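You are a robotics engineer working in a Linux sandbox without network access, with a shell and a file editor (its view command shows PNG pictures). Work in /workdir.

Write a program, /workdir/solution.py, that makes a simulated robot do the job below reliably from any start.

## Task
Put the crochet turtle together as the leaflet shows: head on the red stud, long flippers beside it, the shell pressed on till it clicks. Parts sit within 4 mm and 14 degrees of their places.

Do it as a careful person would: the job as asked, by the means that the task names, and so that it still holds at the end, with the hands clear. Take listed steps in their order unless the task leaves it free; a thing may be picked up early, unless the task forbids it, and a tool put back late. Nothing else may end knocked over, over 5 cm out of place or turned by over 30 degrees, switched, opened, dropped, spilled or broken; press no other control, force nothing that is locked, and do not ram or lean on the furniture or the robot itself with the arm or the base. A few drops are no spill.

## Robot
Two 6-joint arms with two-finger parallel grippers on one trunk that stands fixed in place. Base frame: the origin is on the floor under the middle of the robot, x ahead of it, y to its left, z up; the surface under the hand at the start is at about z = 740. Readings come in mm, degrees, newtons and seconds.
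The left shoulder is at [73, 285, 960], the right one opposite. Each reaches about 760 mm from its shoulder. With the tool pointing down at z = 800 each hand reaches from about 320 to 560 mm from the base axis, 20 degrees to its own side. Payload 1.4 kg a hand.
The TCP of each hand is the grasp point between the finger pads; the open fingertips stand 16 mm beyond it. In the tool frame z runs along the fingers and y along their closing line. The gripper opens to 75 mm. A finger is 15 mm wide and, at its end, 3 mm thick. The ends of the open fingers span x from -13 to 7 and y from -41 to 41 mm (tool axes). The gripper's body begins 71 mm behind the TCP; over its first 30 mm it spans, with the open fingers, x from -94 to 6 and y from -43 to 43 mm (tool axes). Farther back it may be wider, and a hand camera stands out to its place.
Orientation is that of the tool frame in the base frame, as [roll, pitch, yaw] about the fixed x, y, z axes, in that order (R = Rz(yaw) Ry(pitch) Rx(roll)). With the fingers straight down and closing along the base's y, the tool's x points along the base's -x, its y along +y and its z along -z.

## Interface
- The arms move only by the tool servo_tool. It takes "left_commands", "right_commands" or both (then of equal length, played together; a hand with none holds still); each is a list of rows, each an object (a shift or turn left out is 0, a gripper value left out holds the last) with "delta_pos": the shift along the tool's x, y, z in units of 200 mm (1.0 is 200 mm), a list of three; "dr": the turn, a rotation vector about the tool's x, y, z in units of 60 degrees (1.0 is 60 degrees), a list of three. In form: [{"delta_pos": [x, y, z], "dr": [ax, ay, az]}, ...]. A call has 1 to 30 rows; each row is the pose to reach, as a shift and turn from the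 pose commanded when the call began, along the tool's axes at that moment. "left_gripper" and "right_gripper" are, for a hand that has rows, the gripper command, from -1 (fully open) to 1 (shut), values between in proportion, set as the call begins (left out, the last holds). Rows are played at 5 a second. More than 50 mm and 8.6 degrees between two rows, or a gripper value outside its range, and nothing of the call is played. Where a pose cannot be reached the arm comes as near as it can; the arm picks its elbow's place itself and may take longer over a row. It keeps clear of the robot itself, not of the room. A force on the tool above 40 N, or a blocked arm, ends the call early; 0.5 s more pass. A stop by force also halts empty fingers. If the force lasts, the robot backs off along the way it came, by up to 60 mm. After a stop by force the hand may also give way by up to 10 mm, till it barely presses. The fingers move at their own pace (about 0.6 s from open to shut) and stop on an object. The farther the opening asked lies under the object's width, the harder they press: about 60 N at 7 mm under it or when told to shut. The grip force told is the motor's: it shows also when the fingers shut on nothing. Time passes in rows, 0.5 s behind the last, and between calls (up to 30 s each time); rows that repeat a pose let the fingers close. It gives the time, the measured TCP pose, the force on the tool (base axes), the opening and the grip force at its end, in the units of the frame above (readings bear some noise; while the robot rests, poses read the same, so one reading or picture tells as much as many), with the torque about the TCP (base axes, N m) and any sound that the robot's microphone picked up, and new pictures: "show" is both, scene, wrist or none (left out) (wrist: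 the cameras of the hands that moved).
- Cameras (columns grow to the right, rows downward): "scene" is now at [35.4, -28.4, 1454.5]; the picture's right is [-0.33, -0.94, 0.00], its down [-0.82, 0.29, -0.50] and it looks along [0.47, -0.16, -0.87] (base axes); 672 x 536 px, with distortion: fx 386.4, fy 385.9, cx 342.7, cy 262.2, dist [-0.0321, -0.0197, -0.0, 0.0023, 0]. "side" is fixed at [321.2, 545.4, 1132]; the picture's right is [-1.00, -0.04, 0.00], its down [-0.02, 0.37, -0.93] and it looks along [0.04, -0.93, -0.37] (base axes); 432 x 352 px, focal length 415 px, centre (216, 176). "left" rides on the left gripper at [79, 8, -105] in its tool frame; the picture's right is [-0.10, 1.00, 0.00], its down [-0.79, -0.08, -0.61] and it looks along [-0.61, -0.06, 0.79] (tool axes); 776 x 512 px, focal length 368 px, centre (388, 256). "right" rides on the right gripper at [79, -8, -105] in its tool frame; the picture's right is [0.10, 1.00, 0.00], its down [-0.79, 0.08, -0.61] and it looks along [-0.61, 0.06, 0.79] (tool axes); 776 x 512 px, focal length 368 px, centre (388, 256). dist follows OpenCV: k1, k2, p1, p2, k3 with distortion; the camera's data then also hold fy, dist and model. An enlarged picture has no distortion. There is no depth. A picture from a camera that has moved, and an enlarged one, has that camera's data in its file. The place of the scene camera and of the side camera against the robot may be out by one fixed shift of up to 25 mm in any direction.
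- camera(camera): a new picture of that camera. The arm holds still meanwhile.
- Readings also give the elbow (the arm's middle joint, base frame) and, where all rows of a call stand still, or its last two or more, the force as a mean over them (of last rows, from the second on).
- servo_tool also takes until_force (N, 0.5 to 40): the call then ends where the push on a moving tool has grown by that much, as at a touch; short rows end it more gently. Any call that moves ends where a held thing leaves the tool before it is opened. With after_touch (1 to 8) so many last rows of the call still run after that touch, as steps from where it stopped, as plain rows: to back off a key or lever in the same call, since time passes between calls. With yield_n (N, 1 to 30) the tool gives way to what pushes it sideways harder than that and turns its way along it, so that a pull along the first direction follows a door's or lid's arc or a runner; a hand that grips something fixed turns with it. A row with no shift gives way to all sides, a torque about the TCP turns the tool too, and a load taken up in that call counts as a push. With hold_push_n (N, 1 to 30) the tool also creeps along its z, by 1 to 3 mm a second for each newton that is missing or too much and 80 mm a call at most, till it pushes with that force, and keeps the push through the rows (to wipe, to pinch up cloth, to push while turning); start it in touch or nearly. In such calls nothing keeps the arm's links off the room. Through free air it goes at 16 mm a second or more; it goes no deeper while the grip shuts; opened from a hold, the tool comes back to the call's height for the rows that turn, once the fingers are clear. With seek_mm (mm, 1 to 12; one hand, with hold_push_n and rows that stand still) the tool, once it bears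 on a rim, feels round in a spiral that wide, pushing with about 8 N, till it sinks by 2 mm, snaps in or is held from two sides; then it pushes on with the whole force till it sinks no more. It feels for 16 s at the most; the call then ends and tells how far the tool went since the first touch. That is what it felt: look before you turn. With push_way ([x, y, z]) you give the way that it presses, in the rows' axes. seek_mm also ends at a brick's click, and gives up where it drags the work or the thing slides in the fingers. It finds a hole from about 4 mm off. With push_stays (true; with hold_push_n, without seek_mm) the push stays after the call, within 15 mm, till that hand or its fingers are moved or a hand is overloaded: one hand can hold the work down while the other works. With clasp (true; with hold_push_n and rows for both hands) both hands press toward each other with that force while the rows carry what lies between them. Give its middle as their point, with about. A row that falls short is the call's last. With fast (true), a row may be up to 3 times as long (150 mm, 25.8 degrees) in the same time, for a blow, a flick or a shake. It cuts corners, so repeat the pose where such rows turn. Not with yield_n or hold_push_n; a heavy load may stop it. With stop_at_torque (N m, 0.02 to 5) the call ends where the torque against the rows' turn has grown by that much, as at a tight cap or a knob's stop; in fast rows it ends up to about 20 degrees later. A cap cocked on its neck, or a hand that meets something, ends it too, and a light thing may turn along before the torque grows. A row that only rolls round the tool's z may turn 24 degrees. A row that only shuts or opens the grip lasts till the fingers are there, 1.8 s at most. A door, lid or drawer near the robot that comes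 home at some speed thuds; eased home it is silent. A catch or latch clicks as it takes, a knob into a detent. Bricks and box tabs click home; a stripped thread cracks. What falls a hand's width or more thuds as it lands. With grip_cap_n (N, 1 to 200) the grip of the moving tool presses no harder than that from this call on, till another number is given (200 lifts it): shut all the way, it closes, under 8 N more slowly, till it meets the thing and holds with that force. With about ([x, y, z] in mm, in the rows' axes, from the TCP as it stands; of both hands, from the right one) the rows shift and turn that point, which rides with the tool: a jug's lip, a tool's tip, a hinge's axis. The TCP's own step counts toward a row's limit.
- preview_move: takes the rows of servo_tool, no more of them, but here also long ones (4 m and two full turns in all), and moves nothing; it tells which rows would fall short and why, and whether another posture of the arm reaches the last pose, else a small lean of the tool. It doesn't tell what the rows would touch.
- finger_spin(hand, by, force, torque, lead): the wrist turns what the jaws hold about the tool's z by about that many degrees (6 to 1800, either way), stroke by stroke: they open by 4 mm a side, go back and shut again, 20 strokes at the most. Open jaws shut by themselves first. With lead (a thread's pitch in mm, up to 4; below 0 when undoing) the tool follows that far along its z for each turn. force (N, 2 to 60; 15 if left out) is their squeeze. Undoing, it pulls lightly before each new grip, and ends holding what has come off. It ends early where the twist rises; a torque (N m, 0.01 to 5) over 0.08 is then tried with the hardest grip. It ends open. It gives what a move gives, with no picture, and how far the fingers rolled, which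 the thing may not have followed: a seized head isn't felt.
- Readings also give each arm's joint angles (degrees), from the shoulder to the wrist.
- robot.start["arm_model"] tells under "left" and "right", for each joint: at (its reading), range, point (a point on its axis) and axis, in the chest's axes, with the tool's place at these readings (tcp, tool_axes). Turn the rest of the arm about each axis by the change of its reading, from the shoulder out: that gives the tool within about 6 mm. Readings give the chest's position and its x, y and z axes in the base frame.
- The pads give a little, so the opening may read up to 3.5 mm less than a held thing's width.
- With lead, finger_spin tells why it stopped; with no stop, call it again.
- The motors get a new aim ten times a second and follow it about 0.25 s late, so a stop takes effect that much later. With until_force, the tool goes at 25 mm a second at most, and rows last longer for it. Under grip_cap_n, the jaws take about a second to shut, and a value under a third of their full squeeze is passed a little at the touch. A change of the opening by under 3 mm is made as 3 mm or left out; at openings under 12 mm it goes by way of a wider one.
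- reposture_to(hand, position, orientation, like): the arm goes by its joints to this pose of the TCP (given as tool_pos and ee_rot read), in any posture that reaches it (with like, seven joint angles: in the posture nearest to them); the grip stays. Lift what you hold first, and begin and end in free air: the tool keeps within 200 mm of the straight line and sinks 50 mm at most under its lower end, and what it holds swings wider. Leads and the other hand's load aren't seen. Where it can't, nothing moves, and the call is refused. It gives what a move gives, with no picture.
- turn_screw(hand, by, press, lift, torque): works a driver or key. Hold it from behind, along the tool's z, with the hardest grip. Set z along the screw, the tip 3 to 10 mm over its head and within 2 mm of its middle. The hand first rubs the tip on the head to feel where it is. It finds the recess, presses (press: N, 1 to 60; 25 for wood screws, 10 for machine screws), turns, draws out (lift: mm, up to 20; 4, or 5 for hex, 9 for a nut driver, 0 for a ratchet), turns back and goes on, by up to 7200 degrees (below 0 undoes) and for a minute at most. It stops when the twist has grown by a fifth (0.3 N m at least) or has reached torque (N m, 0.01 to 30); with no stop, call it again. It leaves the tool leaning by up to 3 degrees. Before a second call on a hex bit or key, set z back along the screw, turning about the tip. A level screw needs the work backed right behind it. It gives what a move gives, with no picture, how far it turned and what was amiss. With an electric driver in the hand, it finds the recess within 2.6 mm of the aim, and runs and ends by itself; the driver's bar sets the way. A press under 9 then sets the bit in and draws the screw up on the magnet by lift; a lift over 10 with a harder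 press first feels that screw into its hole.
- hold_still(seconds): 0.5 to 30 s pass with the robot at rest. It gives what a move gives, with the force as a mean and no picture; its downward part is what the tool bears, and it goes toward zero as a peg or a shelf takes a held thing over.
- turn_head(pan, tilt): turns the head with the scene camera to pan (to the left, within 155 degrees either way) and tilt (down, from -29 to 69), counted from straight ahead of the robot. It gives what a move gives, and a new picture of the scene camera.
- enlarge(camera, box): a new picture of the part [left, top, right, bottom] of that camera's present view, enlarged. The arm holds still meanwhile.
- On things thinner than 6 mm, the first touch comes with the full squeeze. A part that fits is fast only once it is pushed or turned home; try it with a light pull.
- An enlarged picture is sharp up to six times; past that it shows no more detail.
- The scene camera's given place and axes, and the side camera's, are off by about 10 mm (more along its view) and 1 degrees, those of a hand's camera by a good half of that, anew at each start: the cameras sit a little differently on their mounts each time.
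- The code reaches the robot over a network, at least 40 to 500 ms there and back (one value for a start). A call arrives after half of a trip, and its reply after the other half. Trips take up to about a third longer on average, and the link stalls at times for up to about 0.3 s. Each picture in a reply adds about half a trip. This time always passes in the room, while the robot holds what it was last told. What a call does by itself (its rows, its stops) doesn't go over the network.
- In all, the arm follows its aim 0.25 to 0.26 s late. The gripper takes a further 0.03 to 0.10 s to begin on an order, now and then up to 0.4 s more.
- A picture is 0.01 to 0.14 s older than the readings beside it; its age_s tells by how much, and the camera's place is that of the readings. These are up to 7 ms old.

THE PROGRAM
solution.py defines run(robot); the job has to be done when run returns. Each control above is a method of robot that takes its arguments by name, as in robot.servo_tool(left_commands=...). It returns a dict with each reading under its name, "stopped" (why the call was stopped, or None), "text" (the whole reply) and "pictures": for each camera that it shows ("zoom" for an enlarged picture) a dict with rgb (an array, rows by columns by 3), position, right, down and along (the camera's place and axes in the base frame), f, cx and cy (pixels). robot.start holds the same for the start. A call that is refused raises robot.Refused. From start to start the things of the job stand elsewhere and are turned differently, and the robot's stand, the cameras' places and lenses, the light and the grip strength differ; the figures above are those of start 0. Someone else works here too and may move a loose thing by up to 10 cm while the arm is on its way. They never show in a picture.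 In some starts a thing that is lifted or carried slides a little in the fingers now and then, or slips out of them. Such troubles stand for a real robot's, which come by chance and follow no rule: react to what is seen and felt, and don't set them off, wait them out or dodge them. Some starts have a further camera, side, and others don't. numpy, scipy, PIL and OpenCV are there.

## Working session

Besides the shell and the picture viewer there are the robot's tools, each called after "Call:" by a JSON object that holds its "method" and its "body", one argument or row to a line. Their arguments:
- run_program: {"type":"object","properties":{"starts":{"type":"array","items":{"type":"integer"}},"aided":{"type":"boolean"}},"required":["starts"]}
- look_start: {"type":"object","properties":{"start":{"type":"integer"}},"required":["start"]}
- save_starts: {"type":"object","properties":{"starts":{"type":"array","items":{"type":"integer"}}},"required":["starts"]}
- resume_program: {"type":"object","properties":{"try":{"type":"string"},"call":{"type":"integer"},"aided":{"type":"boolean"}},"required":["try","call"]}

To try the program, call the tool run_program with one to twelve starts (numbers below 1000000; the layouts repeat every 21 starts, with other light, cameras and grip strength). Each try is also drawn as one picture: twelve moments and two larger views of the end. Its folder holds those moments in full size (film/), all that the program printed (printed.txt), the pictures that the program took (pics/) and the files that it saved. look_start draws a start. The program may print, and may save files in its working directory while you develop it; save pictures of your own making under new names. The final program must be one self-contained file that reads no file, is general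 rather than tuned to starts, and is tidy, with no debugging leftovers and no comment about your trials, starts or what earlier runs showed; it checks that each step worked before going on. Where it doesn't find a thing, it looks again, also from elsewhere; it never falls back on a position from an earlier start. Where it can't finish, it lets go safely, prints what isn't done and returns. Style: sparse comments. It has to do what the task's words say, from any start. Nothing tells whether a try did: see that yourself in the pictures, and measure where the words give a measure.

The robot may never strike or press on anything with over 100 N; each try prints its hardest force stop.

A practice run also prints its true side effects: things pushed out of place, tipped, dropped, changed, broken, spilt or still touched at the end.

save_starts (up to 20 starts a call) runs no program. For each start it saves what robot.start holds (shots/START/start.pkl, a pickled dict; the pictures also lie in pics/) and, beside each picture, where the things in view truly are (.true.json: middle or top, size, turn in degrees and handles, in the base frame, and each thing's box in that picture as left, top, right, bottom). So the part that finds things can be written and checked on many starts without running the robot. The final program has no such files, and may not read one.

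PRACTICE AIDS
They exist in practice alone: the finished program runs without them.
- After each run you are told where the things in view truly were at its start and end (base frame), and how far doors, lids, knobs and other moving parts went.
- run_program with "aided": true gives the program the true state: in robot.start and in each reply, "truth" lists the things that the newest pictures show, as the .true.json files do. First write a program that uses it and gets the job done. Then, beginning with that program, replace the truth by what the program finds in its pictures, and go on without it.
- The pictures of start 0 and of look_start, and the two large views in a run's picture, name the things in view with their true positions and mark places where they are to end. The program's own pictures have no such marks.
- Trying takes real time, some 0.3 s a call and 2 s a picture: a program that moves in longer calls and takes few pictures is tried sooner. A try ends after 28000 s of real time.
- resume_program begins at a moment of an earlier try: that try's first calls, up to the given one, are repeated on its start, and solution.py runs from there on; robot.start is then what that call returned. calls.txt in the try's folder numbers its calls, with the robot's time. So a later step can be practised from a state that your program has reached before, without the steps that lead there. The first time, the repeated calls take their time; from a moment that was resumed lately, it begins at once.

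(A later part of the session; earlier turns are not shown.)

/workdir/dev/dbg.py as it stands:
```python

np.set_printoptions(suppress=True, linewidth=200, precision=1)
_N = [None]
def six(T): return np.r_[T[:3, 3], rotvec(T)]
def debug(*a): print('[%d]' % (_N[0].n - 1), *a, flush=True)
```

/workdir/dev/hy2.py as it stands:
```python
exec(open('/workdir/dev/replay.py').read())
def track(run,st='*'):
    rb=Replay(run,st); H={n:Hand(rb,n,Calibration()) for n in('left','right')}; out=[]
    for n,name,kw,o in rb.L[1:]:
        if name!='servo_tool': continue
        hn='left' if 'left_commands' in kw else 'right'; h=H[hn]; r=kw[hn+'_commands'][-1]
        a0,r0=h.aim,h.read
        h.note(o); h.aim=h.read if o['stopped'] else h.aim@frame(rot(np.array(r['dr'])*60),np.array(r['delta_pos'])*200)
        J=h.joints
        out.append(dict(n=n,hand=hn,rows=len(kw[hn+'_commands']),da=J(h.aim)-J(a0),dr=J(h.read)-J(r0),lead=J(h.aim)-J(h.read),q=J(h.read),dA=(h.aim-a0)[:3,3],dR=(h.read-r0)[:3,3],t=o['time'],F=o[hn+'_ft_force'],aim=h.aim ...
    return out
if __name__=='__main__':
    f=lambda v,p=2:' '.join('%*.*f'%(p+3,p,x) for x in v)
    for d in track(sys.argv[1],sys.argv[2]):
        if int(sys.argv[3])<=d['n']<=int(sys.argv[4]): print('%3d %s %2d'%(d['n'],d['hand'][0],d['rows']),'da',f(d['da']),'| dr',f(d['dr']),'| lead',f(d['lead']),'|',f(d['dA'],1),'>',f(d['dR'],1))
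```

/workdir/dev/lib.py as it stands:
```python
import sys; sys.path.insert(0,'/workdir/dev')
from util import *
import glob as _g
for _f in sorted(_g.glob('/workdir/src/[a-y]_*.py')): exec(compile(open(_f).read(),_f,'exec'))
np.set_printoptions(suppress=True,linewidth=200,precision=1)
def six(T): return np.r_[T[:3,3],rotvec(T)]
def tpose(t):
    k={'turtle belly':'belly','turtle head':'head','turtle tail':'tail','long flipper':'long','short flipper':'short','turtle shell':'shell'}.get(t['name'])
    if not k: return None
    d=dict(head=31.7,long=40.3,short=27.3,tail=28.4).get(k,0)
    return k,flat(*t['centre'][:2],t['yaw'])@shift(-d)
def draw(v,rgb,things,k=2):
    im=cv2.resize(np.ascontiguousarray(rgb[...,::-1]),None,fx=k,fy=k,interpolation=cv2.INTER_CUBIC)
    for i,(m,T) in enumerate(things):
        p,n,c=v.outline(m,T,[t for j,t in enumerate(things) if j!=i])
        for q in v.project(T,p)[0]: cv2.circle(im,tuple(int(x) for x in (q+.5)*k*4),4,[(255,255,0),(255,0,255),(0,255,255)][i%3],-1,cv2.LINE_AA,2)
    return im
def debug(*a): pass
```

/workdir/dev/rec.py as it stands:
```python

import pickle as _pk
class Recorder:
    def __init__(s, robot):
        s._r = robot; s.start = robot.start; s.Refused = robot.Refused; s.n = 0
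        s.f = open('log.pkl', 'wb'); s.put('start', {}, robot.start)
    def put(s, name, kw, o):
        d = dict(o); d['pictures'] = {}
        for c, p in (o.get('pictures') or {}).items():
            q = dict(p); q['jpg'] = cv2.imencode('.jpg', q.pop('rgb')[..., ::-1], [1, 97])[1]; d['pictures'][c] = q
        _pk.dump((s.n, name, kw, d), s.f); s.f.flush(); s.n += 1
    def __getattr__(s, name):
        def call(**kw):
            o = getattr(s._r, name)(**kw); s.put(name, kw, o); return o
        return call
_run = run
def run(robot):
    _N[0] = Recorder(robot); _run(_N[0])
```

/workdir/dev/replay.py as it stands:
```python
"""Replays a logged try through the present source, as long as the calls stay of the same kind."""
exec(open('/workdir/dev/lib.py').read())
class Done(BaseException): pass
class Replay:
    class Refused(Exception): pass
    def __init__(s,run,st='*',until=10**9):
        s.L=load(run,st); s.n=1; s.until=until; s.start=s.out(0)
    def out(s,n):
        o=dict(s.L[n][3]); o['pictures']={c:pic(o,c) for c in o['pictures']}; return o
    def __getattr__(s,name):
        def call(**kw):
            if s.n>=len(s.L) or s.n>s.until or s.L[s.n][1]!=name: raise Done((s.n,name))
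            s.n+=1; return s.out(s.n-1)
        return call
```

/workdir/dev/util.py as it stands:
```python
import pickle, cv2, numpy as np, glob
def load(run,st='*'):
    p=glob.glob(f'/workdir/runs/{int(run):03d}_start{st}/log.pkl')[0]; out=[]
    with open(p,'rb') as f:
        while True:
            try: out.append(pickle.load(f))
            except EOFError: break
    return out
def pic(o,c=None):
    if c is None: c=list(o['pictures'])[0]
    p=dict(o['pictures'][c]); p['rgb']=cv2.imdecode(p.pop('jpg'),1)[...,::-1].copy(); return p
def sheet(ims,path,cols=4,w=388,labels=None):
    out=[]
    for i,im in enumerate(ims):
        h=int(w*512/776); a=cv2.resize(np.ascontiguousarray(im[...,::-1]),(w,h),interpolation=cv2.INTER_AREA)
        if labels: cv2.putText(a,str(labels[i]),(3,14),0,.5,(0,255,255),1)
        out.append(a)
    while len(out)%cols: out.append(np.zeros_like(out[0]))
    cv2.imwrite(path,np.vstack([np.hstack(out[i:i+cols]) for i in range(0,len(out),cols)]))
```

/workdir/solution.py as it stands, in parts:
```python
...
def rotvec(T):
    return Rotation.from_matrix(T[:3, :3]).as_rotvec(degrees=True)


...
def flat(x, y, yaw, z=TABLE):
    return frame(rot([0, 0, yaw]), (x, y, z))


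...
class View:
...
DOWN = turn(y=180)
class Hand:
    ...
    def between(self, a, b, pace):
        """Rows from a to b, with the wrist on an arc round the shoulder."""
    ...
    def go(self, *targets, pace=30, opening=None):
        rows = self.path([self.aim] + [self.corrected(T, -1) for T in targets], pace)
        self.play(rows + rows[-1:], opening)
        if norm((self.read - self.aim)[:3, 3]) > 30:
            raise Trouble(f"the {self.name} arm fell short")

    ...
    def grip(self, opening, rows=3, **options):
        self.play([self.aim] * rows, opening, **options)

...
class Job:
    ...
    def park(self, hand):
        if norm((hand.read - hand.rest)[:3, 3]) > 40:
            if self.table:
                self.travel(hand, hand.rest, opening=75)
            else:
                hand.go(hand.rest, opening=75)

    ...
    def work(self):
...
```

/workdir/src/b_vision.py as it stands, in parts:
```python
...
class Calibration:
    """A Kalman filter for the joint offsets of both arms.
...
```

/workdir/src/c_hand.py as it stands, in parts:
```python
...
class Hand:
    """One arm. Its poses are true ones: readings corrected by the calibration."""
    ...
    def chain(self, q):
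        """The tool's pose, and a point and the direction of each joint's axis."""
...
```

```bash
cd /workdir; export OMP_NUM_THREADS=1 OPENBLAS_NUM_THREADS=1; cat > /tmp/a.py <<'EOF'
__name__='x'
exec(open('/workdir/dev/hy2.py').read())
np.set_printoptions(precision=2)
for run,st in((12,33),(10,26)):
  rb=Replay(run,st)
  for hn in('left','right'):
    h=Hand(rb,hn,Calibration()); A=[];B=[];D=[]
    for d in track(run,st):
        if d['hand']!=hn or d['read'][2,3]>900: continue
        o=rb.L[d['n']][3]
        if o['stopped']: continue
        T,p,a=h.chain(d['q']); F=np.array(o[hn+'_ft_force']); M=np.array(o[hn+'_torque'])
        tau=np.cross(a,T[:3,3]-p)@F/1000+a@M
        A.append(d['lead']);B.append(tau);D.append(d['dr'])
    A,B,D=map(np.array,(A,B,D))
    if len(A)<10: continue
    print(run,hn,len(A))
    for j in range(6):
        c=np.polyfit(A[:,j],B[:,j],1); r=B[:,j]-np.polyval(c,A[:,j])
        free=(abs(B[:,1])<1.2)
        up,dn=A[free&(D[:,j]>.4),j],A[free&(D[:,j]<-.4),j]
        print('  j%d K %.3f Nm/deg off %.2f resid %.2f | lead + %.2f±%.2f  - %.2f±%.2f'%(j,-c[0],c[1],r.std(),np.median(up),up.std(),np.median(dn),dn.std()))
EOF
python /tmp/a.py 2>&1 | grep -v -i warn; python dev/hy2.py 12 33 483 546 | cut -c1-200
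```

```text
12 left 98
  j0 K 0.050 Nm/deg off 0.10 resid 0.24 | lead + 0.13±0.06  - -0.18±0.12
  j1 K 0.289 Nm/deg off -0.06 resid 0.50 | lead + 0.35±0.22  - -0.31±0.23
  j2 K 0.582 Nm/deg off -0.16 resid 0.79 | lead + -0.03±0.42  - -0.24±0.40
  j3 K 0.369 Nm/deg off -0.10 resid 0.69 | lead + 0.25±0.30  - -0.14±0.26
  j4 K 0.013 Nm/deg off -0.03 resid 0.10 | lead + 0.16±0.08  - -0.19±0.30
  j5 K -0.019 Nm/deg off -0.02 resid 0.10 | lead + 0.28±0.20  - -0.21±0.17
12 right 290
  j0 K 0.041 Nm/deg off -0.03 resid 0.25 | lead + 0.04±0.81  - -1.81±0.86
  j1 K 0.656 Nm/deg off 0.81 resid 1.53 | lead + 2.04±1.82  - 0.61±1.81
  j2 K 0.232 Nm/deg off -0.33 resid 1.40 | lead + -0.01±1.45  - -0.21±1.30
  j3 K 0.113 Nm/deg off -0.11 resid 0.61 | lead + -0.56±1.36  - -1.11±1.20
  j4 K 0.091 Nm/deg off 0.00 resid 0.11 | lead + 0.18±0.39  - -0.05±0.20
  j5 K 0.006 Nm/deg off -0.00 resid 0.08 | lead + 0.02±1.04  - -2.32±1.08
10 right 22
  j0 K -0.238 Nm/deg off 0.15 resid 0.21 | lead + 0.06±0.07  - -0.21±0.03
  j1 K 0.156 Nm/deg off -0.65 resid 1.82 | lead + 0.40±1.78  - -0.49±0.50
  j2 K 0.030 Nm/deg off -0.34 resid 1.42 | lead + 0.43±0.39  - -0.27±4.08
  j3 K 0.031 Nm/deg off 0.09 resid 0.78 | lead + 0.32±2.91  - -0.31±0.30
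  j4 K 0.202 Nm/deg off -0.03 resid 0.08 | lead + 0.46±0.00  - -0.11±0.00
  j5 K -0.076 Nm/deg off 0.00 resid 0.05 | lead + 0.10±0.03  - -0.23±0.00
483 r  4 da  0.03  0.64  0.91 -1.55  0.00  0.03 | dr  0.02  0.58  0.58 -1.26 -0.01  0.02 | lead -1.72  3.78 -1.15 -2.42  0.08 -2.20 | -0.1  0.2 -8.9 >  0.7  0.8 -7.0
484 r  4 da -0.00  0.62  0.74 -1.36 -0.00 -0.00 | dr -0.08  0.06  0.18 -0.34 -0.01  0.02 | lead -1.65  4.34 -0.58 -3.45  0.09 -2.22 |  0.0 -0.0 -8.0 >  0.6 -0.2 -1.3
485 r  4 da  0.00  0.66  0.67 -1.33  0.00  0.00 | dr  0.01 -0.24  0.48 -0.43 -0.01  0.01 | lead -1.66  5.25 -0.39 -4.35  0.10 -2.23 | -0.0 -0.0 -8.0 > -0.2  0.0 -0.3
486 r  4 da -0.00  0.70  0.60 -1.30 -0.00 -0.00 | dr -0.05  0.01  0.10 -0.11 -0.00 -0.05 | lead -1.60  5.94  0.11 -5.54  0.10 -2.18 |  0.0 -0.0 -8.0 >  0.2 -0.4 -0.5
487 r  4 da  0.00  0.74  0.53 -1.27  0.00  0.00 | dr -0.01  0.05  0.01 -0.06 -0.00 -0.01 | lead -1.60  6.64  0.63 -6.75  0.10 -2.17 | -0.0 -0.0 -8.0 >  0.1  0.0 -0.4
488 r  4 da -0.00  0.78  0.46 -1.24 -0.00 -0.00 | dr  0.07 -0.47  0.93 -0.86  0.07  0.07 | lead -1.66  7.89  0.16 -7.13  0.03 -2.24 |  0.0 -0.0 -8.0 > -0.4  0.1 -0.6
489 r  4 da -0.00  0.82  0.39 -1.21  0.00 -0.00 | dr  0.01  0.04  0.02 -0.06  0.00  0.01 | lead -1.67  8.66  0.53 -8.28  0.03 -2.25 |  0.0 -0.0 -8.0 >  0.0  0.1 -0.4
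490 r  4 da  0.00  0.85  0.33 -1.18  0.00  0.00 | dr  0.05  0.08 -0.02 -0.06  0.00  0.05 | lead -1.72  9.44  0.88 -9.40  0.03 -2.30 | -0.0 -0.0 -8.0 > -0.1  0.4 -0.5
491 r  4 da  0.00  0.89  0.26 -1.15  0.00  0.00 | dr  0.04 -0.07  0.21 -0.24 -0.01  0.04 | lead -1.76 10.40  0.93 -10.31  0.03 -2.34 | -0.0 -0.0 -8.0 > -0.2  0.3 -0.4
492 r  4 da -0.00  0.92  0.20 -1.12  0.00  0.00 | dr -0.02  0.08 -0.07 -0.01 -0.00 -0.02 | lead -1.74 11.25  1.19 -11.42  0.04 -2.32 |  0.0 -0.0 -8.0 >  0.3  0.0 -0.3
493 r  4 da  0.00  0.95  0.13 -1.09  0.00  0.00 | dr  0.06  0.11 -0.01  0.00  0.01 -0.04 | lead -1.80 12.10  1.33 -12.51  0.03 -2.28 |  0.0 -0.0 -8.0 > -0.4  0.2 -0.7
494 r  4 da -0.00  0.99  0.07 -1.05 -0.00 -0.00 | dr -0.06  0.26  0.03 -0.09  0.02  0.04 | lead -1.74 12.82  1.37 -13.47  0.01 -2.31 |  0.0 -0.0 -8.0 >  0.0 -0.6 -2.0
495 r  4 da  0.00  1.02  0.00 -1.02  0.00  0.00 | dr -0.02  0.33  0.34 -0.16 -0.06 -0.02 | lead -1.71 13.51  1.04 -14.34  0.08 -2.29 | -0.0 -0.0 -8.0 > -1.5 -1.2 -3.6
496 r  9 da  1.71 -13.51 -1.04 14.34 -0.08  2.29 | dr  1.74 -2.61  1.06  2.18  0.17  1.94 | lead -1.74  2.61 -1.06 -2.18 -0.17 -1.94 | -16.3  6.0 109.3 > -15.6  4.9 15.8
497 r  5 da -1.58  0.85 -3.02  1.00  0.00 -1.73 | dr -1.53 -0.04 -3.51  1.52 -0.03 -1.22 | lead -1.80  3.51 -0.57 -2.71 -0.13 -2.45 | 15.8 -4.3  5.6 > 16.7 -1.8 14.1
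498 r  4 da -0.06  1.05  0.43 -0.63  0.12 -0.51 | dr -0.03  0.62  1.38 -1.02  0.04 -0.63 | lead -1.83  3.94 -1.52 -2.32 -0.05 -2.33 | -0.9 -2.2 -9.5 > -2.6 -3.1 -10.1
499 r  2 da -0.06  0.41 -0.44  0.03 -0.00 -0.06 | dr -0.03  0.42 -0.33  0.01  0.01 -0.03 | lead -1.87  3.93 -1.64 -2.30 -0.06 -2.37 |  1.3  0.3 -1.3 >  0.8  0.3 -1.7
500 r  2 da -0.04  0.17 -0.32  0.15 -0.00 -0.04 | dr -0.11  0.29 -0.40  0.00 -0.01 -0.11 | lead -1.79  3.81 -1.56 -2.15 -0.05 -2.29 |  0.7  0.1  0.0 >  1.7  0.2 -0.6
501 r  2 da  0.04 -0.19  0.22 -0.04  0.00  0.04 | dr  0.04  0.06 -0.35  0.19 -0.01  0.04 | lead -1.79  3.56 -0.98 -2.38 -0.04 -2.28 | -0.7 -0.1  0.5 >  0.5  0.8  1.0
502 r  2 da  0.01 -0.33  0.67 -0.34  0.00  0.01 | dr  0.12 -0.06  0.29 -0.04  0.01  0.02 | lead -1.90  3.29 -0.60 -2.69 -0.06 -2.30 | -1.1 -0.8 -0.3 > -1.5 -0.1 -0.7
503 r  2 da -0.07 -0.07  0.07  0.00 -0.00 -0.07 | dr -0.13  0.03 -0.06 -0.06 -0.01 -0.03 | lead -1.84  3.19 -0.46 -2.62 -0.05 -2.34 |  0.2 -0.6  0.3 >  1.0 -0.4  0.0
505 r  2 da -0.09 -0.34  0.12  0.22 -0.00 -0.09 | dr -0.03 -0.05  0.07 -0.02 -0.00 -0.03 | lead -1.90  2.90 -0.42 -2.39 -0.05 -2.40 | -0.2 -1.0  2.1 >  0.0 -0.3  0.1
506 r  2 da -0.06 -0.30  0.06  0.24 -0.00 -0.06 | dr -0.01  0.04 -0.05  0.31  0.02 -0.01 | lead -1.95  2.57 -0.31 -2.46 -0.08 -2.45 | -0.2 -0.8  2.1 > -0.8 -0.8  0.1
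507 r  2 da -0.04 -0.00 -0.46  0.46 -0.00 -0.04 | dr  0.00 -0.16 -0.04  0.50  0.02  0.00 | lead -2.00  2.72 -0.73 -2.49 -0.10 -2.50 |  0.6  0.0  2.0 > -1.2 -1.0  1.6
508 r  2 da -0.03  0.47 -1.03  0.55 -0.00 -0.03 | dr -0.14  0.11 -1.13  0.63 -0.03 -0.14 | lead -1.89  3.09 -0.62 -2.57 -0.07 -2.39 |  1.8  1.0  0.7 >  3.0  1.0  3.8
509 r  2 da  0.06 -0.03  0.60 -0.57  0.00  0.06 | dr  0.04 -0.10  0.25 -0.34 -0.01  0.04 | lead -1.87  3.17 -0.27 -2.80 -0.05 -2.37 | -0.9 -0.0 -2.3 >  0.1  0.5 -0.4
510 r  2 da  0.02 -0.16  0.77 -0.61  0.00  0.02 | dr -0.05 -0.00  1.02 -0.62  0.03 -0.05 | lead -1.80  3.01 -0.52 -2.78 -0.08 -2.30 | -1.1 -0.5 -2.0 > -1.8 -2.0 -4.1
512 r  2 da  0.06  0.19 -0.66  0.47  0.00  0.06 | dr  0.04 -0.02  0.01  0.01 -0.00 -0.06 | lead -1.78  3.22 -1.19 -2.32 -0.08 -2.18 |  0.6  1.1  1.3 > -0.2  0.2  0.1
513 r  2 da  0.03  0.21 -0.68  0.46  0.00  0.03 | dr -0.02  0.15 -1.12  0.47 -0.04  0.09 | lead -1.73  3.28 -0.75 -2.33 -0.04 -2.23 |  0.8  0.9  1.2 >  2.7  2.2  3.3
514 r  2 da  0.01 -0.43  1.11 -0.69  0.00  0.01 | dr  0.04 -0.07  1.26 -0.60  0.04 -0.06 | lead -1.76  2.92 -0.90 -2.42 -0.08 -2.16 | -1.7 -1.1 -1.4 > -3.1 -2.3 -4.5
515 r  2 da  0.02  0.24 -0.96  0.72  0.00  0.02 | dr  0.05  0.05 -0.80  0.55 -0.01  0.05 | lead -1.78  3.11 -1.06 -2.25 -0.07 -2.18 |  1.1  1.0  2.2 >  1.1  1.4  2.9
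517 r  5 da  0.08  0.65  0.95 -1.60  0.00  0.08 | dr  0.01  0.33  0.27 -1.10 -0.04  0.01 | lead -1.71  3.44 -0.38 -2.75 -0.03 -2.11 | -0.3  0.5 -9.1 >  1.9  1.7 -4.0
518 r  4 da  0.00  0.60  0.78 -1.39  0.00  0.00 | dr  0.05  0.15  0.78 -0.93  0.00  0.05 | lead -1.76  3.89 -0.38 -3.21 -0.03 -2.16 |  0.0  0.0 -8.0 > -0.6  0.0 -4.5
519 r  4 da  0.00  0.65  0.71 -1.35  0.00  0.00 | dr -0.03 -0.10  0.25 -0.26  0.09 -0.03 | lead -1.73  4.63  0.08 -4.30 -0.12 -2.13 |  0.0  0.0 -8.0 >  0.3 -0.4 -0.4
520 r  4 da  0.00  0.69  0.64 -1.32  0.00  0.00 | dr  0.07  0.09 -0.10  0.01  0.00  0.07 | lead -1.80  5.22  0.81 -5.63 -0.13 -2.20 |  0.0  0.0 -8.0 > -0.1  0.6 -0.3
521 r  4 da  0.00  0.73  0.57 -1.29  0.00  0.00 | dr -0.08 -0.27  0.60 -0.53 -0.02 -0.08 | lead -1.72  6.22  0.79 -6.39 -0.11 -2.12 | -0.0 -0.0 -8.0 >  0.1 -0.7 -0.6
522 r  4 da  0.00  0.76  0.50 -1.26  0.00  0.00 | dr  0.08 -0.39  0.75 -0.66 -0.02  0.08 | lead -1.79  7.37  0.54 -7.00 -0.09 -2.19 | -0.0 -0.0 -8.0 > -0.7  0.3 -0.4
523 r  4 da  0.00  0.80  0.43 -1.23  0.00  0.00 | dr  0.03  0.04  0.04 -0.08  0.00  0.03 | lead -1.82  8.13  0.93 -8.15 -0.09 -2.22 | -0.0 -0.0 -8.0 > -0.1  0.2 -0.5
524 r  4 da -0.00  0.84  0.37 -1.20 -0.00 -0.00 | dr  0.01 -0.20  0.40 -0.40 -0.01  0.01 | lead -1.83  9.16  0.90 -8.96 -0.08 -2.23 |  0.0 -0.0 -8.0 > -0.1  0.1 -0.3
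525 r  4 da  0.00  0.87  0.30 -1.17  0.00  0.00 | dr  0.13 -0.36  0.64 -0.59  0.08  0.03 | lead -1.96 10.39  0.56 -9.54 -0.15 -2.26 |  0.0  0.0 -8.0 > -0.6  0.5 -0.2
526 r  4 da  0.00  0.91  0.24 -1.14  0.00  0.00 | dr -0.13  0.07  0.02 -0.09 -0.00 -0.03 | lead -1.83 11.23  0.78 -10.59 -0.15 -2.23 |  0.0  0.0 -8.0 >  0.7 -0.7 -0.6
527 r  4 da  0.00  0.94  0.17 -1.11  0.00  0.00 | dr -0.01  0.31 -0.44  0.33  0.01 -0.01 | lead -1.82 11.85  1.39 -12.03 -0.17 -2.22 | -0.0 -0.0 -8.0 >  0.3  0.1 -0.4
528 r  4 da  0.00  0.97  0.11 -1.08  0.00  0.00 | dr -0.08  0.15  0.07 -0.02  0.02  0.02 | lead -1.74 12.68  1.44 -13.10 -0.18 -2.24 | -0.0 -0.0 -8.0 > -0.1 -0.9 -1.3
529 r  4 da  0.00  1.00  0.05 -1.05  0.00  0.00 | dr  0.08  0.57  0.12 -0.09 -0.06 -0.02 | lead -1.82 13.11  1.36 -14.06 -0.13 -2.22 | -0.0 -0.0 -8.0 > -1.7 -0.4 -4.5
530 r  4 da -0.00  1.03 -0.02 -1.02  0.00  0.00 | dr  0.00  0.15 -0.11  0.06  0.01  0.00 | lead -1.82 14.00  1.46 -15.14 -0.13 -2.22 | -0.0 -0.0 -8.0 >  0.0  0.0 -0.6
531 r 10 da  1.82 -14.00 -1.46 15.14  0.13  2.22 | dr  1.73 -2.34  0.76  2.31  0.60  2.03 | lead -1.73  2.34 -0.76 -2.31 -0.60 -2.03 | -15.8  6.6 114.1 > -14.5  4.2 15.0
532 r  5 da -1.48  1.81 -4.81  2.97 -0.05 -1.48 | dr -1.38  0.53 -4.33  2.57 -0.19 -1.07 | lead -1.84  3.62 -1.24 -1.91 -0.46 -2.44 | 14.4 -4.0  6.5 > 14.6 -1.3 13.8
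533 r  4 da -0.13  1.17 -0.04 -0.24 -0.08 -1.02 | dr  0.01  1.33 -0.45  0.32 -0.35 -0.99 | lead -1.98  3.46 -0.83 -2.47 -0.18 -2.46 | -0.2 -2.0 -8.3 > -1.4 -0.7 -7.5
534 r  2 da -0.25  0.17  0.20 -0.38 -0.00 -0.25 | dr -0.18 -0.01  0.11 -0.41 -0.03 -0.28 | lead -2.05  3.64 -0.75 -2.44 -0.15 -2.43 |  1.3 -1.6 -2.2 >  1.8 -0.4 -0.6
535 r  2 da -0.12 -0.16  0.71 -0.55 -0.00 -0.12 | dr -0.11  0.02  0.79 -0.50  0.02 -0.01 | lead -2.06  3.46 -0.83 -2.48 -0.18 -2.54 | -0.3 -1.4 -1.7 > -1.0 -1.9 -3.3
536 r  2 da -0.02  0.12 -0.43  0.31 -0.00 -0.02 | dr -0.05 -0.02  0.04 -0.02 -0.00 -0.05 | lead -2.02  3.60 -1.30 -2.15 -0.18 -2.51 |  0.7  0.3  0.9 >  0.2 -0.4  0.0
537 r  2 da  0.02  0.13 -0.46  0.33  0.00  0.02 | dr -0.12 -0.06 -0.27  0.13 -0.02 -0.12 | lead -1.89  3.80 -1.49 -1.95 -0.16 -2.37 |  0.5  0.6  0.9 >  1.3 -0.1  1.5
538 r  2 da  0.10 -0.03  0.12 -0.09  0.00  0.10 | dr  0.12  0.08 -0.13  0.15  0.01  0.02 | lead -1.90  3.69 -1.24 -2.19 -0.17 -2.29 | -0.6  0.6 -0.3 > -0.6  0.6  0.0
540 r  5 da  0.03  0.76  0.90 -1.65  0.00  0.03 | dr -0.06  0.53  1.07 -1.80 -0.02 -0.06 | lead -1.81  3.92 -1.42 -2.04 -0.15 -2.20 |  0.1  0.3 -9.7 >  1.0  0.2 -8.8
541 r  4 da  0.00  0.62  0.75 -1.37  0.00  0.00 | dr  0.01  0.52  1.00 -1.51  0.00  0.01 | lead -1.81  4.02 -1.66 -1.90 -0.15 -2.20 |  0.0  0.0 -8.0 > -0.1  0.0 -8.2
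542 r  4 da  0.00  0.66  0.68 -1.34  0.00  0.00 | dr -0.01  0.34  0.23 -0.47  0.01 -0.01 | lead -1.81  4.34 -1.22 -2.77 -0.16 -2.20 | -0.0  0.0 -8.0 >  0.0 -0.1 -3.5
543 r  4 da  0.00  0.70  0.61 -1.31  0.00  0.00 | dr -0.01  0.09 -0.04 -0.05 -0.00 -0.01 | lead -1.80  4.95 -0.56 -4.03 -0.16 -2.19 | -0.0  0.0 -8.0 >  0.2  0.1 -0.5
544 r  4 da  0.00  0.74  0.54 -1.28  0.00  0.00 | dr  0.06 -0.10  0.53 -0.63 -0.01  0.06 | lead -1.86  5.79 -0.55 -4.68 -0.14 -2.25 | -0.0  0.0 -8.0 > -0.3  0.4 -1.6
545 r  5 da  1.86 -5.79  0.55  4.68  0.14  2.25 | dr  1.70 -1.91  0.51  2.13  0.29  1.90 | lead -1.70  1.91 -0.51 -2.13 -0.29 -1.90 | -14.6  7.9 42.2 > -13.9  5.5 12.9
546 r  3 da  0.00 -0.00  0.00 -0.00  0.00  0.00 | dr -0.08 -1.17  0.28  0.29 -0.23  0.02 | lead -1.63  3.07 -0.79 -2.43 -0.06 -1.93 | -0.0 -0.0  0.0 > -0.3 -0.1  7.2
```

```bash
cd /workdir; export OMP_NUM_THREADS=1 OPENBLAS_NUM_THREADS=1; cat > /tmp/a.py <<'EOF'
__name__='x'
exec(open('/workdir/dev/hy2.py').read())
L=load(12,33)
f=lambda v,p=1:' '.join('%*.*f'%(p+5,p,x) for x in v)
for d in track(12,33):
    if d['hand']=='right' and 200<d['n']<400 and (d['rows']>7 or 334<d['n']<350): print(d['n'],d['rows'],'q',f(d['q']),'lead',f(d['lead']),f(d['read'][:3,3]),f((d['aim']-d['read'])[:3,3]))
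for n in (335,345,346): print(L[n][3]['text'][:700]); print()
EOF
python /tmp/a.py; grep -n travel runs/012_start33/printed.txt | awk '$4!=1 || $5!=0'
```

```text
207 21 q   -0.2  -27.4   86.6   70.1    1.7   -0.0 lead    0.2   -0.6    0.4    0.1    0.1   -0.2  333.1 -305.8 1137.6   -2.6    0.6   -0.3
335 22 q   65.0   50.7   49.9   74.4    1.7  -46.9 lead   -0.0    0.4   -0.4    0.2   -0.0   -0.3  289.2  104.7  840.1    0.6    0.3   -1.3
336 4 q   70.7   62.1   33.8   82.8    1.7  -51.1 lead    0.2    1.1   -1.7    1.2    0.0   -0.4  256.2  142.3  817.7   -1.2    1.0   -1.9
338 5 q   70.7   62.0   34.0   82.6    1.7  -51.0 lead   -1.8    1.2    3.2   -3.8    0.0   -2.5  256.1  142.6  817.8   14.4   -8.1  -24.0
340 11 q   68.9   65.5   38.2   75.6    1.7  -52.7 lead   -1.9    2.4    1.5   -3.3    0.2   -2.4  270.7  135.1  770.6   15.3   -9.4  -26.3
341 3 q   68.7   65.9   38.5   74.9    1.7  -52.9 lead   -1.8    2.3    1.5   -3.2    0.2   -2.3  272.3  134.5  765.7   14.5   -9.5  -25.8
342 7 q   68.6   66.5   37.7   75.5    1.7  -53.0 lead   -1.8    1.8    2.3   -3.9    0.2   -2.3  272.3  133.6  764.2   14.5   -8.6  -24.3
343 5 q   68.6   65.2   36.3   79.0    1.6  -53.0 lead   -1.7    0.6    2.7   -3.9    0.3   -2.2  271.9  130.7  781.8   15.0   -5.8  -16.8
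345 5 q   70.1   63.4   30.4   86.8    1.6  -51.2 lead   -1.6    0.5    3.8   -4.5    0.0   -1.9  258.7  135.9  822.3   13.3   -5.1  -21.2
346 12 q   61.7   37.1   80.2   63.2    2.3  -87.7 lead   -2.6    2.2    1.8   -4.2   -0.0   -3.2  293.8   27.8  816.7   16.1   -8.2  -21.3
348 13 q   56.3   40.2   84.0   55.7    2.3  -93.1 lead   -2.4    3.5    0.4   -3.7   -0.0   -3.0  325.2    6.4  781.8   14.6   -8.1  -24.4
349 3 q   56.2   40.7   84.2   55.0    2.3  -93.2 lead   -2.2    3.4    0.4   -3.8   -0.0   -2.8  325.2    6.2  777.7   13.4   -7.9  -24.3
361 22 q    5.6  -27.7   80.7   76.3    3.8    1.7 lead   -2.7   -0.2    6.0   -6.0   -2.1   -1.5  316.2 -284.4 1159.7   14.4   -6.7  -21.5
385 22 q   60.7   59.1   34.4   85.3    1.9   28.0 lead   -1.6    1.4    3.1   -4.2   -0.1   -1.9  273.7  112.5  838.9   12.0   -7.4  -25.0
388 8 q   57.2   59.6   43.6   75.8    1.8   25.7 lead   -1.8    3.3   -0.0   -2.8   -0.0   -2.1  296.3   92.1  794.3   14.1   -7.9  -26.8
397 13 q   55.3   56.5   45.4   76.8    1.7  -44.4 lead   -2.0    2.6    0.0   -2.8   -0.1   -2.4  352.0   59.0  814.3   16.9   -6.3  -21.1
399 12 q   50.4   57.9   49.6   69.3    1.8  -47.8 lead   -1.8    3.8   -1.0   -2.6   -0.1   -2.0  387.2   36.3  784.0   14.4   -6.9  -26.6
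time: 440.7
left_tool_pos: [317.7, 310.7, 1123.1]
left_ee_rot: [175.3, 46.7, 175.6]
left_ft_force: [0.1, -1.0, -1.6]
left_torque: [0.02, -0.05, 0.01]
left_opening: 75.2
left_finger_force: 0.0
left_joint angles: [-1.5, -28.4, 0.0, 101.9, 59.6, 90.3, -4.0]
left_elbow: [-45.1, 297.0, 1192.1]
right_tool_pos: [289.2, 104.7, 840.1]
right_ee_rot: [-175.1, 2.2, -68.0]
right_ft_force: [-5.5, -7.9, -0.5]
right_torque: [0.04, -0.04, 0.03]
right_opening: 75.2
right_finger_force: 0.1
right_joint angles: [65.1, 50.8, 0.0, 63.5, 60.7, 91.8, -46.9]
right_elbow: [155.1, -96.1, 1126.9]
right joints allow a turn about the tool's z of: [170.0, -70.0]
chest position: [-0.1, 0.1, 960.1]
chest axes: [[1.0, 0.0, 0.

time: 454.1
left_tool_pos: [317.7, 310.9, 1123.7]
left_ee_rot: [175.4, 46.8, 175.6]
left_ft_force: [-0.3, -0.4, -1.3]
left_torque: [0.01, -0.05, 0.01]
left_opening: 75.2
left_finger_force: 0.0
left_joint angles: [-1.5, -28.4, 0.0, 101.8, 59.6, 90.3, -4.0]
left_elbow: [-46.2, 297.2, 1191.9]
right_tool_pos: [258.7, 135.9, 822.3]
right_ee_rot: [-179.5, -1.7, -58.7]
right_ft_force: [-3.4, -8.5, -2.1]
right_torque: [0.07, -0.05, 0.03]
right_opening: 28.8
right_finger_force: 26.1
right_joint angles: [70.2, 63.5, 0.0, 44.1, 73.1, 91.6, -51.1]
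right_elbow: [146.9, -58.9, 1078.1]
right joints allow a turn about the tool's z of: [170.0, -60.0]
chest position: [-0.1, 0.1, 960.1]
chest axes: [[1.0, 0.0,

time: 457.1
left_tool_pos: [317.7, 310.9, 1123.7]
left_ee_rot: [175.4, 46.8, 175.6]
left_ft_force: [0.6, -0.6, -0.6]
left_torque: [0.05, -0.03, 0.01]
left_opening: 75.2
left_finger_force: 0.0
left_joint angles: [-1.5, -28.4, 0.0, 101.8, 59.6, 90.3, -4.0]
left_elbow: [-46.2, 297.2, 1191.9]
right_tool_pos: [293.8, 27.8, 816.7]
right_ee_rot: [179.6, -2.3, -30.6]
right_ft_force: [0.4, 2.2, 0.0]
right_torque: [-0.02, 0.03, -0.04]
right_opening: 28.8
right_finger_force: 26.8
right_joint angles: [61.7, 37.1, 0.0, 93.9, 49.5, 92.3, -87.7]
right_elbow: [144.9, -142.1, 1171.0]
right joints allow a turn about the tool's z of: [210.0, -20.0]
chest position: [-0.1, 0.1, 960.1]
chest axes: [[1.0, 0.0, 0.0

35:[53]  travel right 3 0 16
68:[150]  travel right 5 0 18
81:[205]  travel right 5 0 31
90:[221]  travel left 5 0 21
95:[236]  travel left 5 0 29
116:[272]  travel left 3 0 19
151:[344]  travel right 3 0 27
178:[395]  travel right 3 0 18
210:[474]  travel right 5 0 22
```

```bash
cd /workdir; export OMP_NUM_THREADS=1 OPENBLAS_NUM_THREADS=1; python - <<'EOF'
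exec(open('/workdir/dev/lib.py').read())
L=load(12,33)
for n in (336,338,340,341): 
    o=L[n][3]; print(n,o['time'],o['stopped'],o['right_ft_force'],o['right_joint angles'],repr(o['text'][o['text'].index('chest axes'):][80:700]), [k for k in o if not k.startswith(('left','right','chest'))])
print(L[338][2])
import collections
print(collections.Counter(k for l in L for k in l[3]))
for l in L:
    o=l[3]
    if l[1]=='servo_tool':
        t=[x for x in o['text'].split('\n') if not x.startswith(('time','left_','right_','chest','head pan','left joints','right joints'))]
        if t and l[0]>0: print(l[0],t)
EOF
sed -n 335,342p runs/012_start33/calls.txt | cut -c1-250; ls runs/012_start33/film
```

```text
336 441.9 None [-1.5, -5.0, 0.0] [70.7, 62.1, 0.0, 47.6, 68.9, 91.7, -51.1] '[-10.0, 60.1]' ['stopped', 'text', 'time', 'head pan, tilt', 'pictures']
338 443.5 None [-0.7, -3.9, -0.1] [70.7, 62.1, 0.0, 47.6, 68.9, 91.7, -51.0] '[-10.0, 60.1]' ['stopped', 'text', 'time', 'head pan, tilt', 'pictures']
340 446.6 None [-0.9, -0.3, 1.7] [68.9, 65.4, 0.0, 52.0, 61.8, 91.7, -52.8] '[-10.0, 60.1]' ['stopped', 'text', 'time', 'head pan, tilt', 'pictures']
341 447.8 None [0.4, 0.1, 0.8] [68.7, 65.9, 0.0, 52.3, 61.1, 91.7, -52.9] '[-10.0, 60.1]' ['stopped', 'text', 'time', 'head pan, tilt', 'pictures']
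{'right_commands': [{'delta_pos': [0.019175763546987065, -0.009914377480577344, 0.028195321647206697], 'dr': [-3.1308434118481766e-06, -1.6697506291410118e-06, 4.298577610972458e-08]}, {'delta_pos': [0.03841925341741348, -0.019640040038887037, 0.05638593240984676], 'dr': [-4.161504506500702e-06, -2.2504709762592366e-06, 5.776403200829946e-08]}, {'delta_pos': [0.05772867190925972, -0.029176622535051138, 0.08457178528465648], 'dr': [-3.1112955781818093e-06, -1.7058921640337496e-06, 4.3660272572380194e-08]}, {'delta_pos': [0.07710222007827827, -0.0385237767950872, 0.11275283379766847], 'dr': [-5.476792729807531e-18, -8.192838076006541e-19, 4.147759356875398e-17]}, {'delta_pos': [0.07710222007827827, -0.0385237767950872, 0.11275283379766847], 'dr': [-5.476792729807531e-18, -8.192838076006541e-19, 4.147759356875398e-17]}], 'right_gripper': -0.19999999999999996}
Counter({'stopped': 550, 'text': 550, 'pictures': 550, 'time': 411, 'left_tool_pos': 411, 'left_ee_rot': 411, 'left_ft_force': 411, 'left_torque': 411, 'left_opening': 411, 'left_finger_force': 411, 'left_joint angles': 411, 'left_elbow': 411, 'right_tool_pos': 411, 'right_ee_rot': 411, 'right_ft_force': 411, 'right_torque': 411, 'right_opening': 411, 'right_finger_force': 411, 'right_joint angles': 411, 'right_elbow': 411, 'chest position': 411, 'chest axes': 411, 'head pan, tilt': 411, "right joints allow a turn about the tool's z of": 301, "left joints allow a turn about the tool's z of": 108, 'left_mean force': 50, 'right_mean force': 50, '2.09 times; it has an f, cx and cy of its own': 14, '2.07 times; it has an f, cx and cy of its own': 14, '1.26 times; it has an f, cx and cy of its own': 8, '1.00 times; it has an f, cx and cy of its own': 5, '1.66 times; it has an f, cx and cy of its own': 4, '1.28 times; it has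 an f, cx and cy of its own': 4, '1.25 times; it has an f, cx and cy of its own': 4, '1.34 times; it has an f, cx and cy of its own': 4, '1.20 times; it has an f, cx and cy of its own': 3, '1.75 times; it has an f, cx and cy of its own': 3, '1.32 times; it has an f, cx and cy of its own': 3, '1.11 times; it has an f, cx and cy of its own': 3, '1.10 times; it has an f, cx and cy of its own': 3, '1.27 times; it has an f, cx and cy of its own': 3, '1.65 times; it has an f, cx and cy of its own': 3, '1.37 times; it has an f, cx and cy of its own': 3, '1.51 times; it has an f, cx and cy of its own': 3, '1.48 times; it has an f, cx and cy of its own': 2, '1.35 times; it has an f, cx and cy of its own': 2, '1.46 times; it has an f, cx and cy of its own': 2, '1.43 times; it has an f, cx and cy of its own': 2, '1.19 times; it has an f, cx and cy of its own': 2, '1.23 times; it has an f, cx and cy of its own': 2, '1.06 times; it has an f, cx and cy of its own': 2, '1.04 times; it has an f, cx and cy of its own': 2, '1.29 times; it has an f, cx and cy of its own': 2, '1.94 times; it has an f, cx and cy of its own': 2, '2.24 times; it has an f, cx and cy of its own': 2, 'right hand out of reach, approached as far as the arm can': 2, 'arm_model': 1, '1.49 times; it has an f, cx and cy of its own': 1, '1.38 times; it has an f, cx and cy of its own': 1, '1.30 times; it has an f, cx and cy of its own': 1, '1.24 times; it has an f, cx and cy of its own': 1, '1.15 times; it has an f, cx and cy of its own': 1, '1.08 times; it has an f, cx and cy of its own': 1, '1.53 times; it has an f, cx and cy of its own': 1, '1.22 times; it has an f, cx and cy of its own': 1, '1.73 times; it has an f, cx and cy of its own': 1, '1.13 times; it has an f, cx and cy of its own': 1, '2.53 times; it has an f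, cx and cy of its own': 1, '2.20 times; it has an f, cx and cy of its own': 1, '2.18 times; it has an f, cx and cy of its own': 1, '1.87 times; it has an f, cx and cy of its own': 1, '2.11 times; it has an f, cx and cy of its own': 1, '2.57 times; it has an f, cx and cy of its own': 1, '1.80 times; it has an f, cx and cy of its own': 1, '2.25 times; it has an f, cx and cy of its own': 1, '1.76 times; it has an f, cx and cy of its own': 1, '1.36 times; it has an f, cx and cy of its own': 1, '1.17 times; it has an f, cx and cy of its own': 1, '1.77 times; it has an f, cx and cy of its own': 1, '2.26 times; it has an f, cx and cy of its own': 1, '1.92 times; it has an f, cx and cy of its own': 1, '1.89 times; it has an f, cx and cy of its own': 1, '1.90 times; it has an f, cx and cy of its own': 1, '2.28 times; it has an f, cx and cy of its own': 1, '1.88 times; it has an f, cx and cy of its own': 1, '1.18 times; it has an f, cx and cy of its own': 1, '1.16 times; it has an f, cx and cy of its own': 1, '1.64 times; it has an f, cx and cy of its own': 1, '1.63 times; it has an f, cx and cy of its own': 1, 'heard': 1, '1.83 times; it has an f, cx and cy of its own': 1})
336 ["right hand out of reach, approached as far as the arm can: row 3 (row 3: the arm would meet the robot's body; short by 3.0 mm and 0.0 degrees)"]
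338 ["right hand out of reach, approached as far as the arm can: row 1 (row 1: the arm would meet the robot's body; short by 7.0 mm and 0.0 degrees)"]
544 ['heard: snap']
335 440.7 s servo_tool
336 441.9 s servo_tool
337 442.0 s enlarge
338 443.5 s servo_tool
339 443.6 s enlarge
340 446.6 s servo_tool
341 447.8 s servo_tool
342 450.6 s servo_tool
00_0s.png
01_37s.png
02_64s.png
03_102s.png
04_142s.png
05_176s.png
06_245s.png
07_304s.png
08_424s.png
09_581s.png
10_648s.png
11_729s.png
```

```bash
cd /workdir; export OMP_NUM_THREADS=1 OPENBLAS_NUM_THREADS=1; cat > dev/e6.py <<'EOF'

def run(robot):
    job = Job(robot)
    for h in job.hands: job.park(h)
    out = []
    for h, sg in zip(job.hands, (1, -1)):
        for opening in (75, 42):
            h.go(flat(400, 200 * sg, 0, 850) @ DOWN, opening=opening); h.grip(opening, 3)
            for y in ((330, 200, 60, -60, -130) if sg < 0 else (200, -60)):
                for roll in (-100, -65, -30, 0, 30, 65, 100):
                    for z in (756, 812):
                        y1 = y * sg
                        psi = np.degrees(np.arctan2(y1 - h.base[1], 170)) + roll
                        xs = np.arange(330, 160, -7.0)
                        T0 = flat(xs[0], y1, psi, z) @ DOWN
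                        pre = h.between(h.aim, T0, 30); pre = [pre[int(len(pre) * k / 5)] for k in range(1, 5)]
                        poses = pre + [flat(x, y1, psi, z) @ DOWN for x in xs]
                        rows = [dict(delta_pos=(T[:3, 3] / 200).tolist(), dr=(rotvec(T) / 60).tolist()) for T in inv(h.aim) @ poses]
                        try: t = robot.preview_move(**{h.name + '_commands': rows})['text']
                        except robot.Refused as e: t = 'REF ' + str(e)
                        out.append((h.name, opening, y1, roll, psi, z, np.array(poses), t))
        h.go(h.rest, opening=75)
    _pk.dump(out, open('prev.pkl', 'wb'))
    print(out[0][-1], out[5][-1], out[50][-1], sep='\n')
EOF
cat src/[a-y]_*.py dev/dbg.py dev/e6.py dev/rec.py > solution.py
cat > /tmp/a.py <<'EOF'
exec(open('/workdir/dev/replay.py').read())
rb=Replay(12,33,137); job=Job(rb); G={}
of=View.fit
def f2(self,model,T,*a,**k):
    r=of(self,model,T,*a,**k); G.setdefault(rb.n-1,{})[id(model)]=(self,model,r[0]); return r
View.fit=f2
try: job.work()
except Done as e: print(e)
ims=[]
for n in (47,68,132,136):
    v=list(G[n].values())[0][0]; ims.append(draw(v,rb.out(n)['pictures']['zoom']['rgb'],[(m,T) for _,m,T in G[n].values()],1))
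cv2.imwrite('v/s.png',np.vstack([np.hstack(ims[:2]),np.hstack(ims[2:])]))
EOF
python /tmp/a.py | tail -3
```

```text
Trouble: the belly isn't where it was seen
Trouble: the fingers didn't get round the bellyTraceback (most recent call last):
  File "/workdir/src/f_job.py", line 347, in work
    if self.step():
       ~~~~~~~~~^^
  File "/workdir/src/f_job.py", line 330, in step
    self.fetch(move.hand, move.part, move.grasp)
    ~~~~~~~~~~^^^^^^^^^^^^^^^^^^^^^^^^^^^^^^^^^^
  File "/workdir/src/f_job.py", line 138, in fetch
    raise Trouble(f"the fingers didn't get round the {part.kind}")
Trouble: the fingers didn't get round the belly

During handling of the above exception, another exception occurred:

Traceback (most recent call last):
  File "/tmp/a.py", line 7, in <module>
    try: job.work()
         ~~~~~~~~^^
  File "/workdir/src/f_job.py", line 353, in work
    self.recover(hand)
    ~~~~~~~~~~~~^^^^^^
  File "/workdir/src/f_job.py", line 315, in recover
    self.park(hand)
    ~~~~~~~~~^^^^^^
  File "/workdir/src/f_job.py", line 120, in park
    self.travel(hand, hand.rest, opening=75)
    ~~~~~~~~~~~^^^^^^^^^^^^^^^^^^^^^^^^^^^^^
  File "/workdir/src/f_job.py", line 115, in travel
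    hand.go(*route[1:], goal, pace=22 if hand.load else 32, opening=opening)
    ~~~~~~~^^^^^^^^^^^^^^^^^^^^^^^^^^^^^^^^^^^^^^^^^^^^^^^^^^^^^^^^^^^^^^^^^
  File "/workdir/src/c_hand.py", line 121, in go
    raise Trouble(f"the {self.name} arm fell short")
Trouble: the right arm fell short
```

Call:
{"method": "run_program", "body": {
  "starts": [33],
  "aided": true
}}

```text
start 33: the program ran to its end; ended at 51 s after 208 calls; force stops 0; side effects: none; picture: runs/013_start33/film.png
truly, at the start (base frame, mm): turtle belly middle [412.0, -49.0, 757.0], turned -71.0 degrees; turtle head middle [249.0, -235.0, 758.0], turned 37.0 degrees; turtle tail middle [463.0, 189.0, 748.0], turned -8.0 degrees; long flipper middle [379.0, 231.0, 749.0], turned -83.0 degrees; short flipper middle [492.0, 95.0, 750.0], turned 142.0 degrees; long flipper middle [351.0, -262.0, 749.0], turned -73.0 degrees; short flipper middle [275.0, 66.0, 750.0], turned 172.0 degrees; turtle shell middle [481.0, -290.0, 770.0], turned 106.0 degrees; leaflet middle [689.0, -80.0, 873.0], turned -90.0 degrees; skein middle [365.0, 565.0, 753.0], turned -60.0 degrees; skein middle [445.0, 565.0, 753.0], turned -20.0 degrees; leaflet middle [689.0, 380.0, 873.0], turned -90.0 degrees; skein middle [525.0, 565.0, 753.0], turned 20.0 degrees
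truly, at the end (base frame, mm): turtle belly middle [412.0, -49.0, 757.0], turned -71.0 degrees; turtle head middle [249.0, -235.0, 758.0], turned 37.0 degrees; turtle tail middle [463.0, 189.0, 748.0], turned -8.0 degrees; long flipper middle [379.0, 231.0, 749.0], turned -83.0 degrees; short flipper middle [492.0, 95.0, 750.0], turned 142.0 degrees; long flipper middle [351.0, -262.0, 749.0], turned -73.0 degrees; short flipper middle [275.0, 66.0, 750.0], turned 172.0 degrees; turtle shell middle [481.0, -290.0, 770.0], turned 106.0 degrees
left hand would fall short: row 14, 15, 16, 17, 18, 19, 20, 21, 22, 23, 24, 25, 26, 27, 28, 29 (row 14: the arm would meet the robot's body; short by 5.0 mm and 0.0 degrees; no clear posture reaches the last pose from here)
left hand would fall short: row 22, 23, 24, 25, 26, 27, 28, 29 (row 22: the arm would meet the robot's body; short by 6.0 mm and 0.0 degrees; no clear posture reaches the last pose from here)
left hand would fall short: row 25, 26, 27, 28, 29 (row 25: the arm would meet the robot's body; short by 5.0 mm and 0.0 degrees; no clear posture reaches the last pose from here)
```

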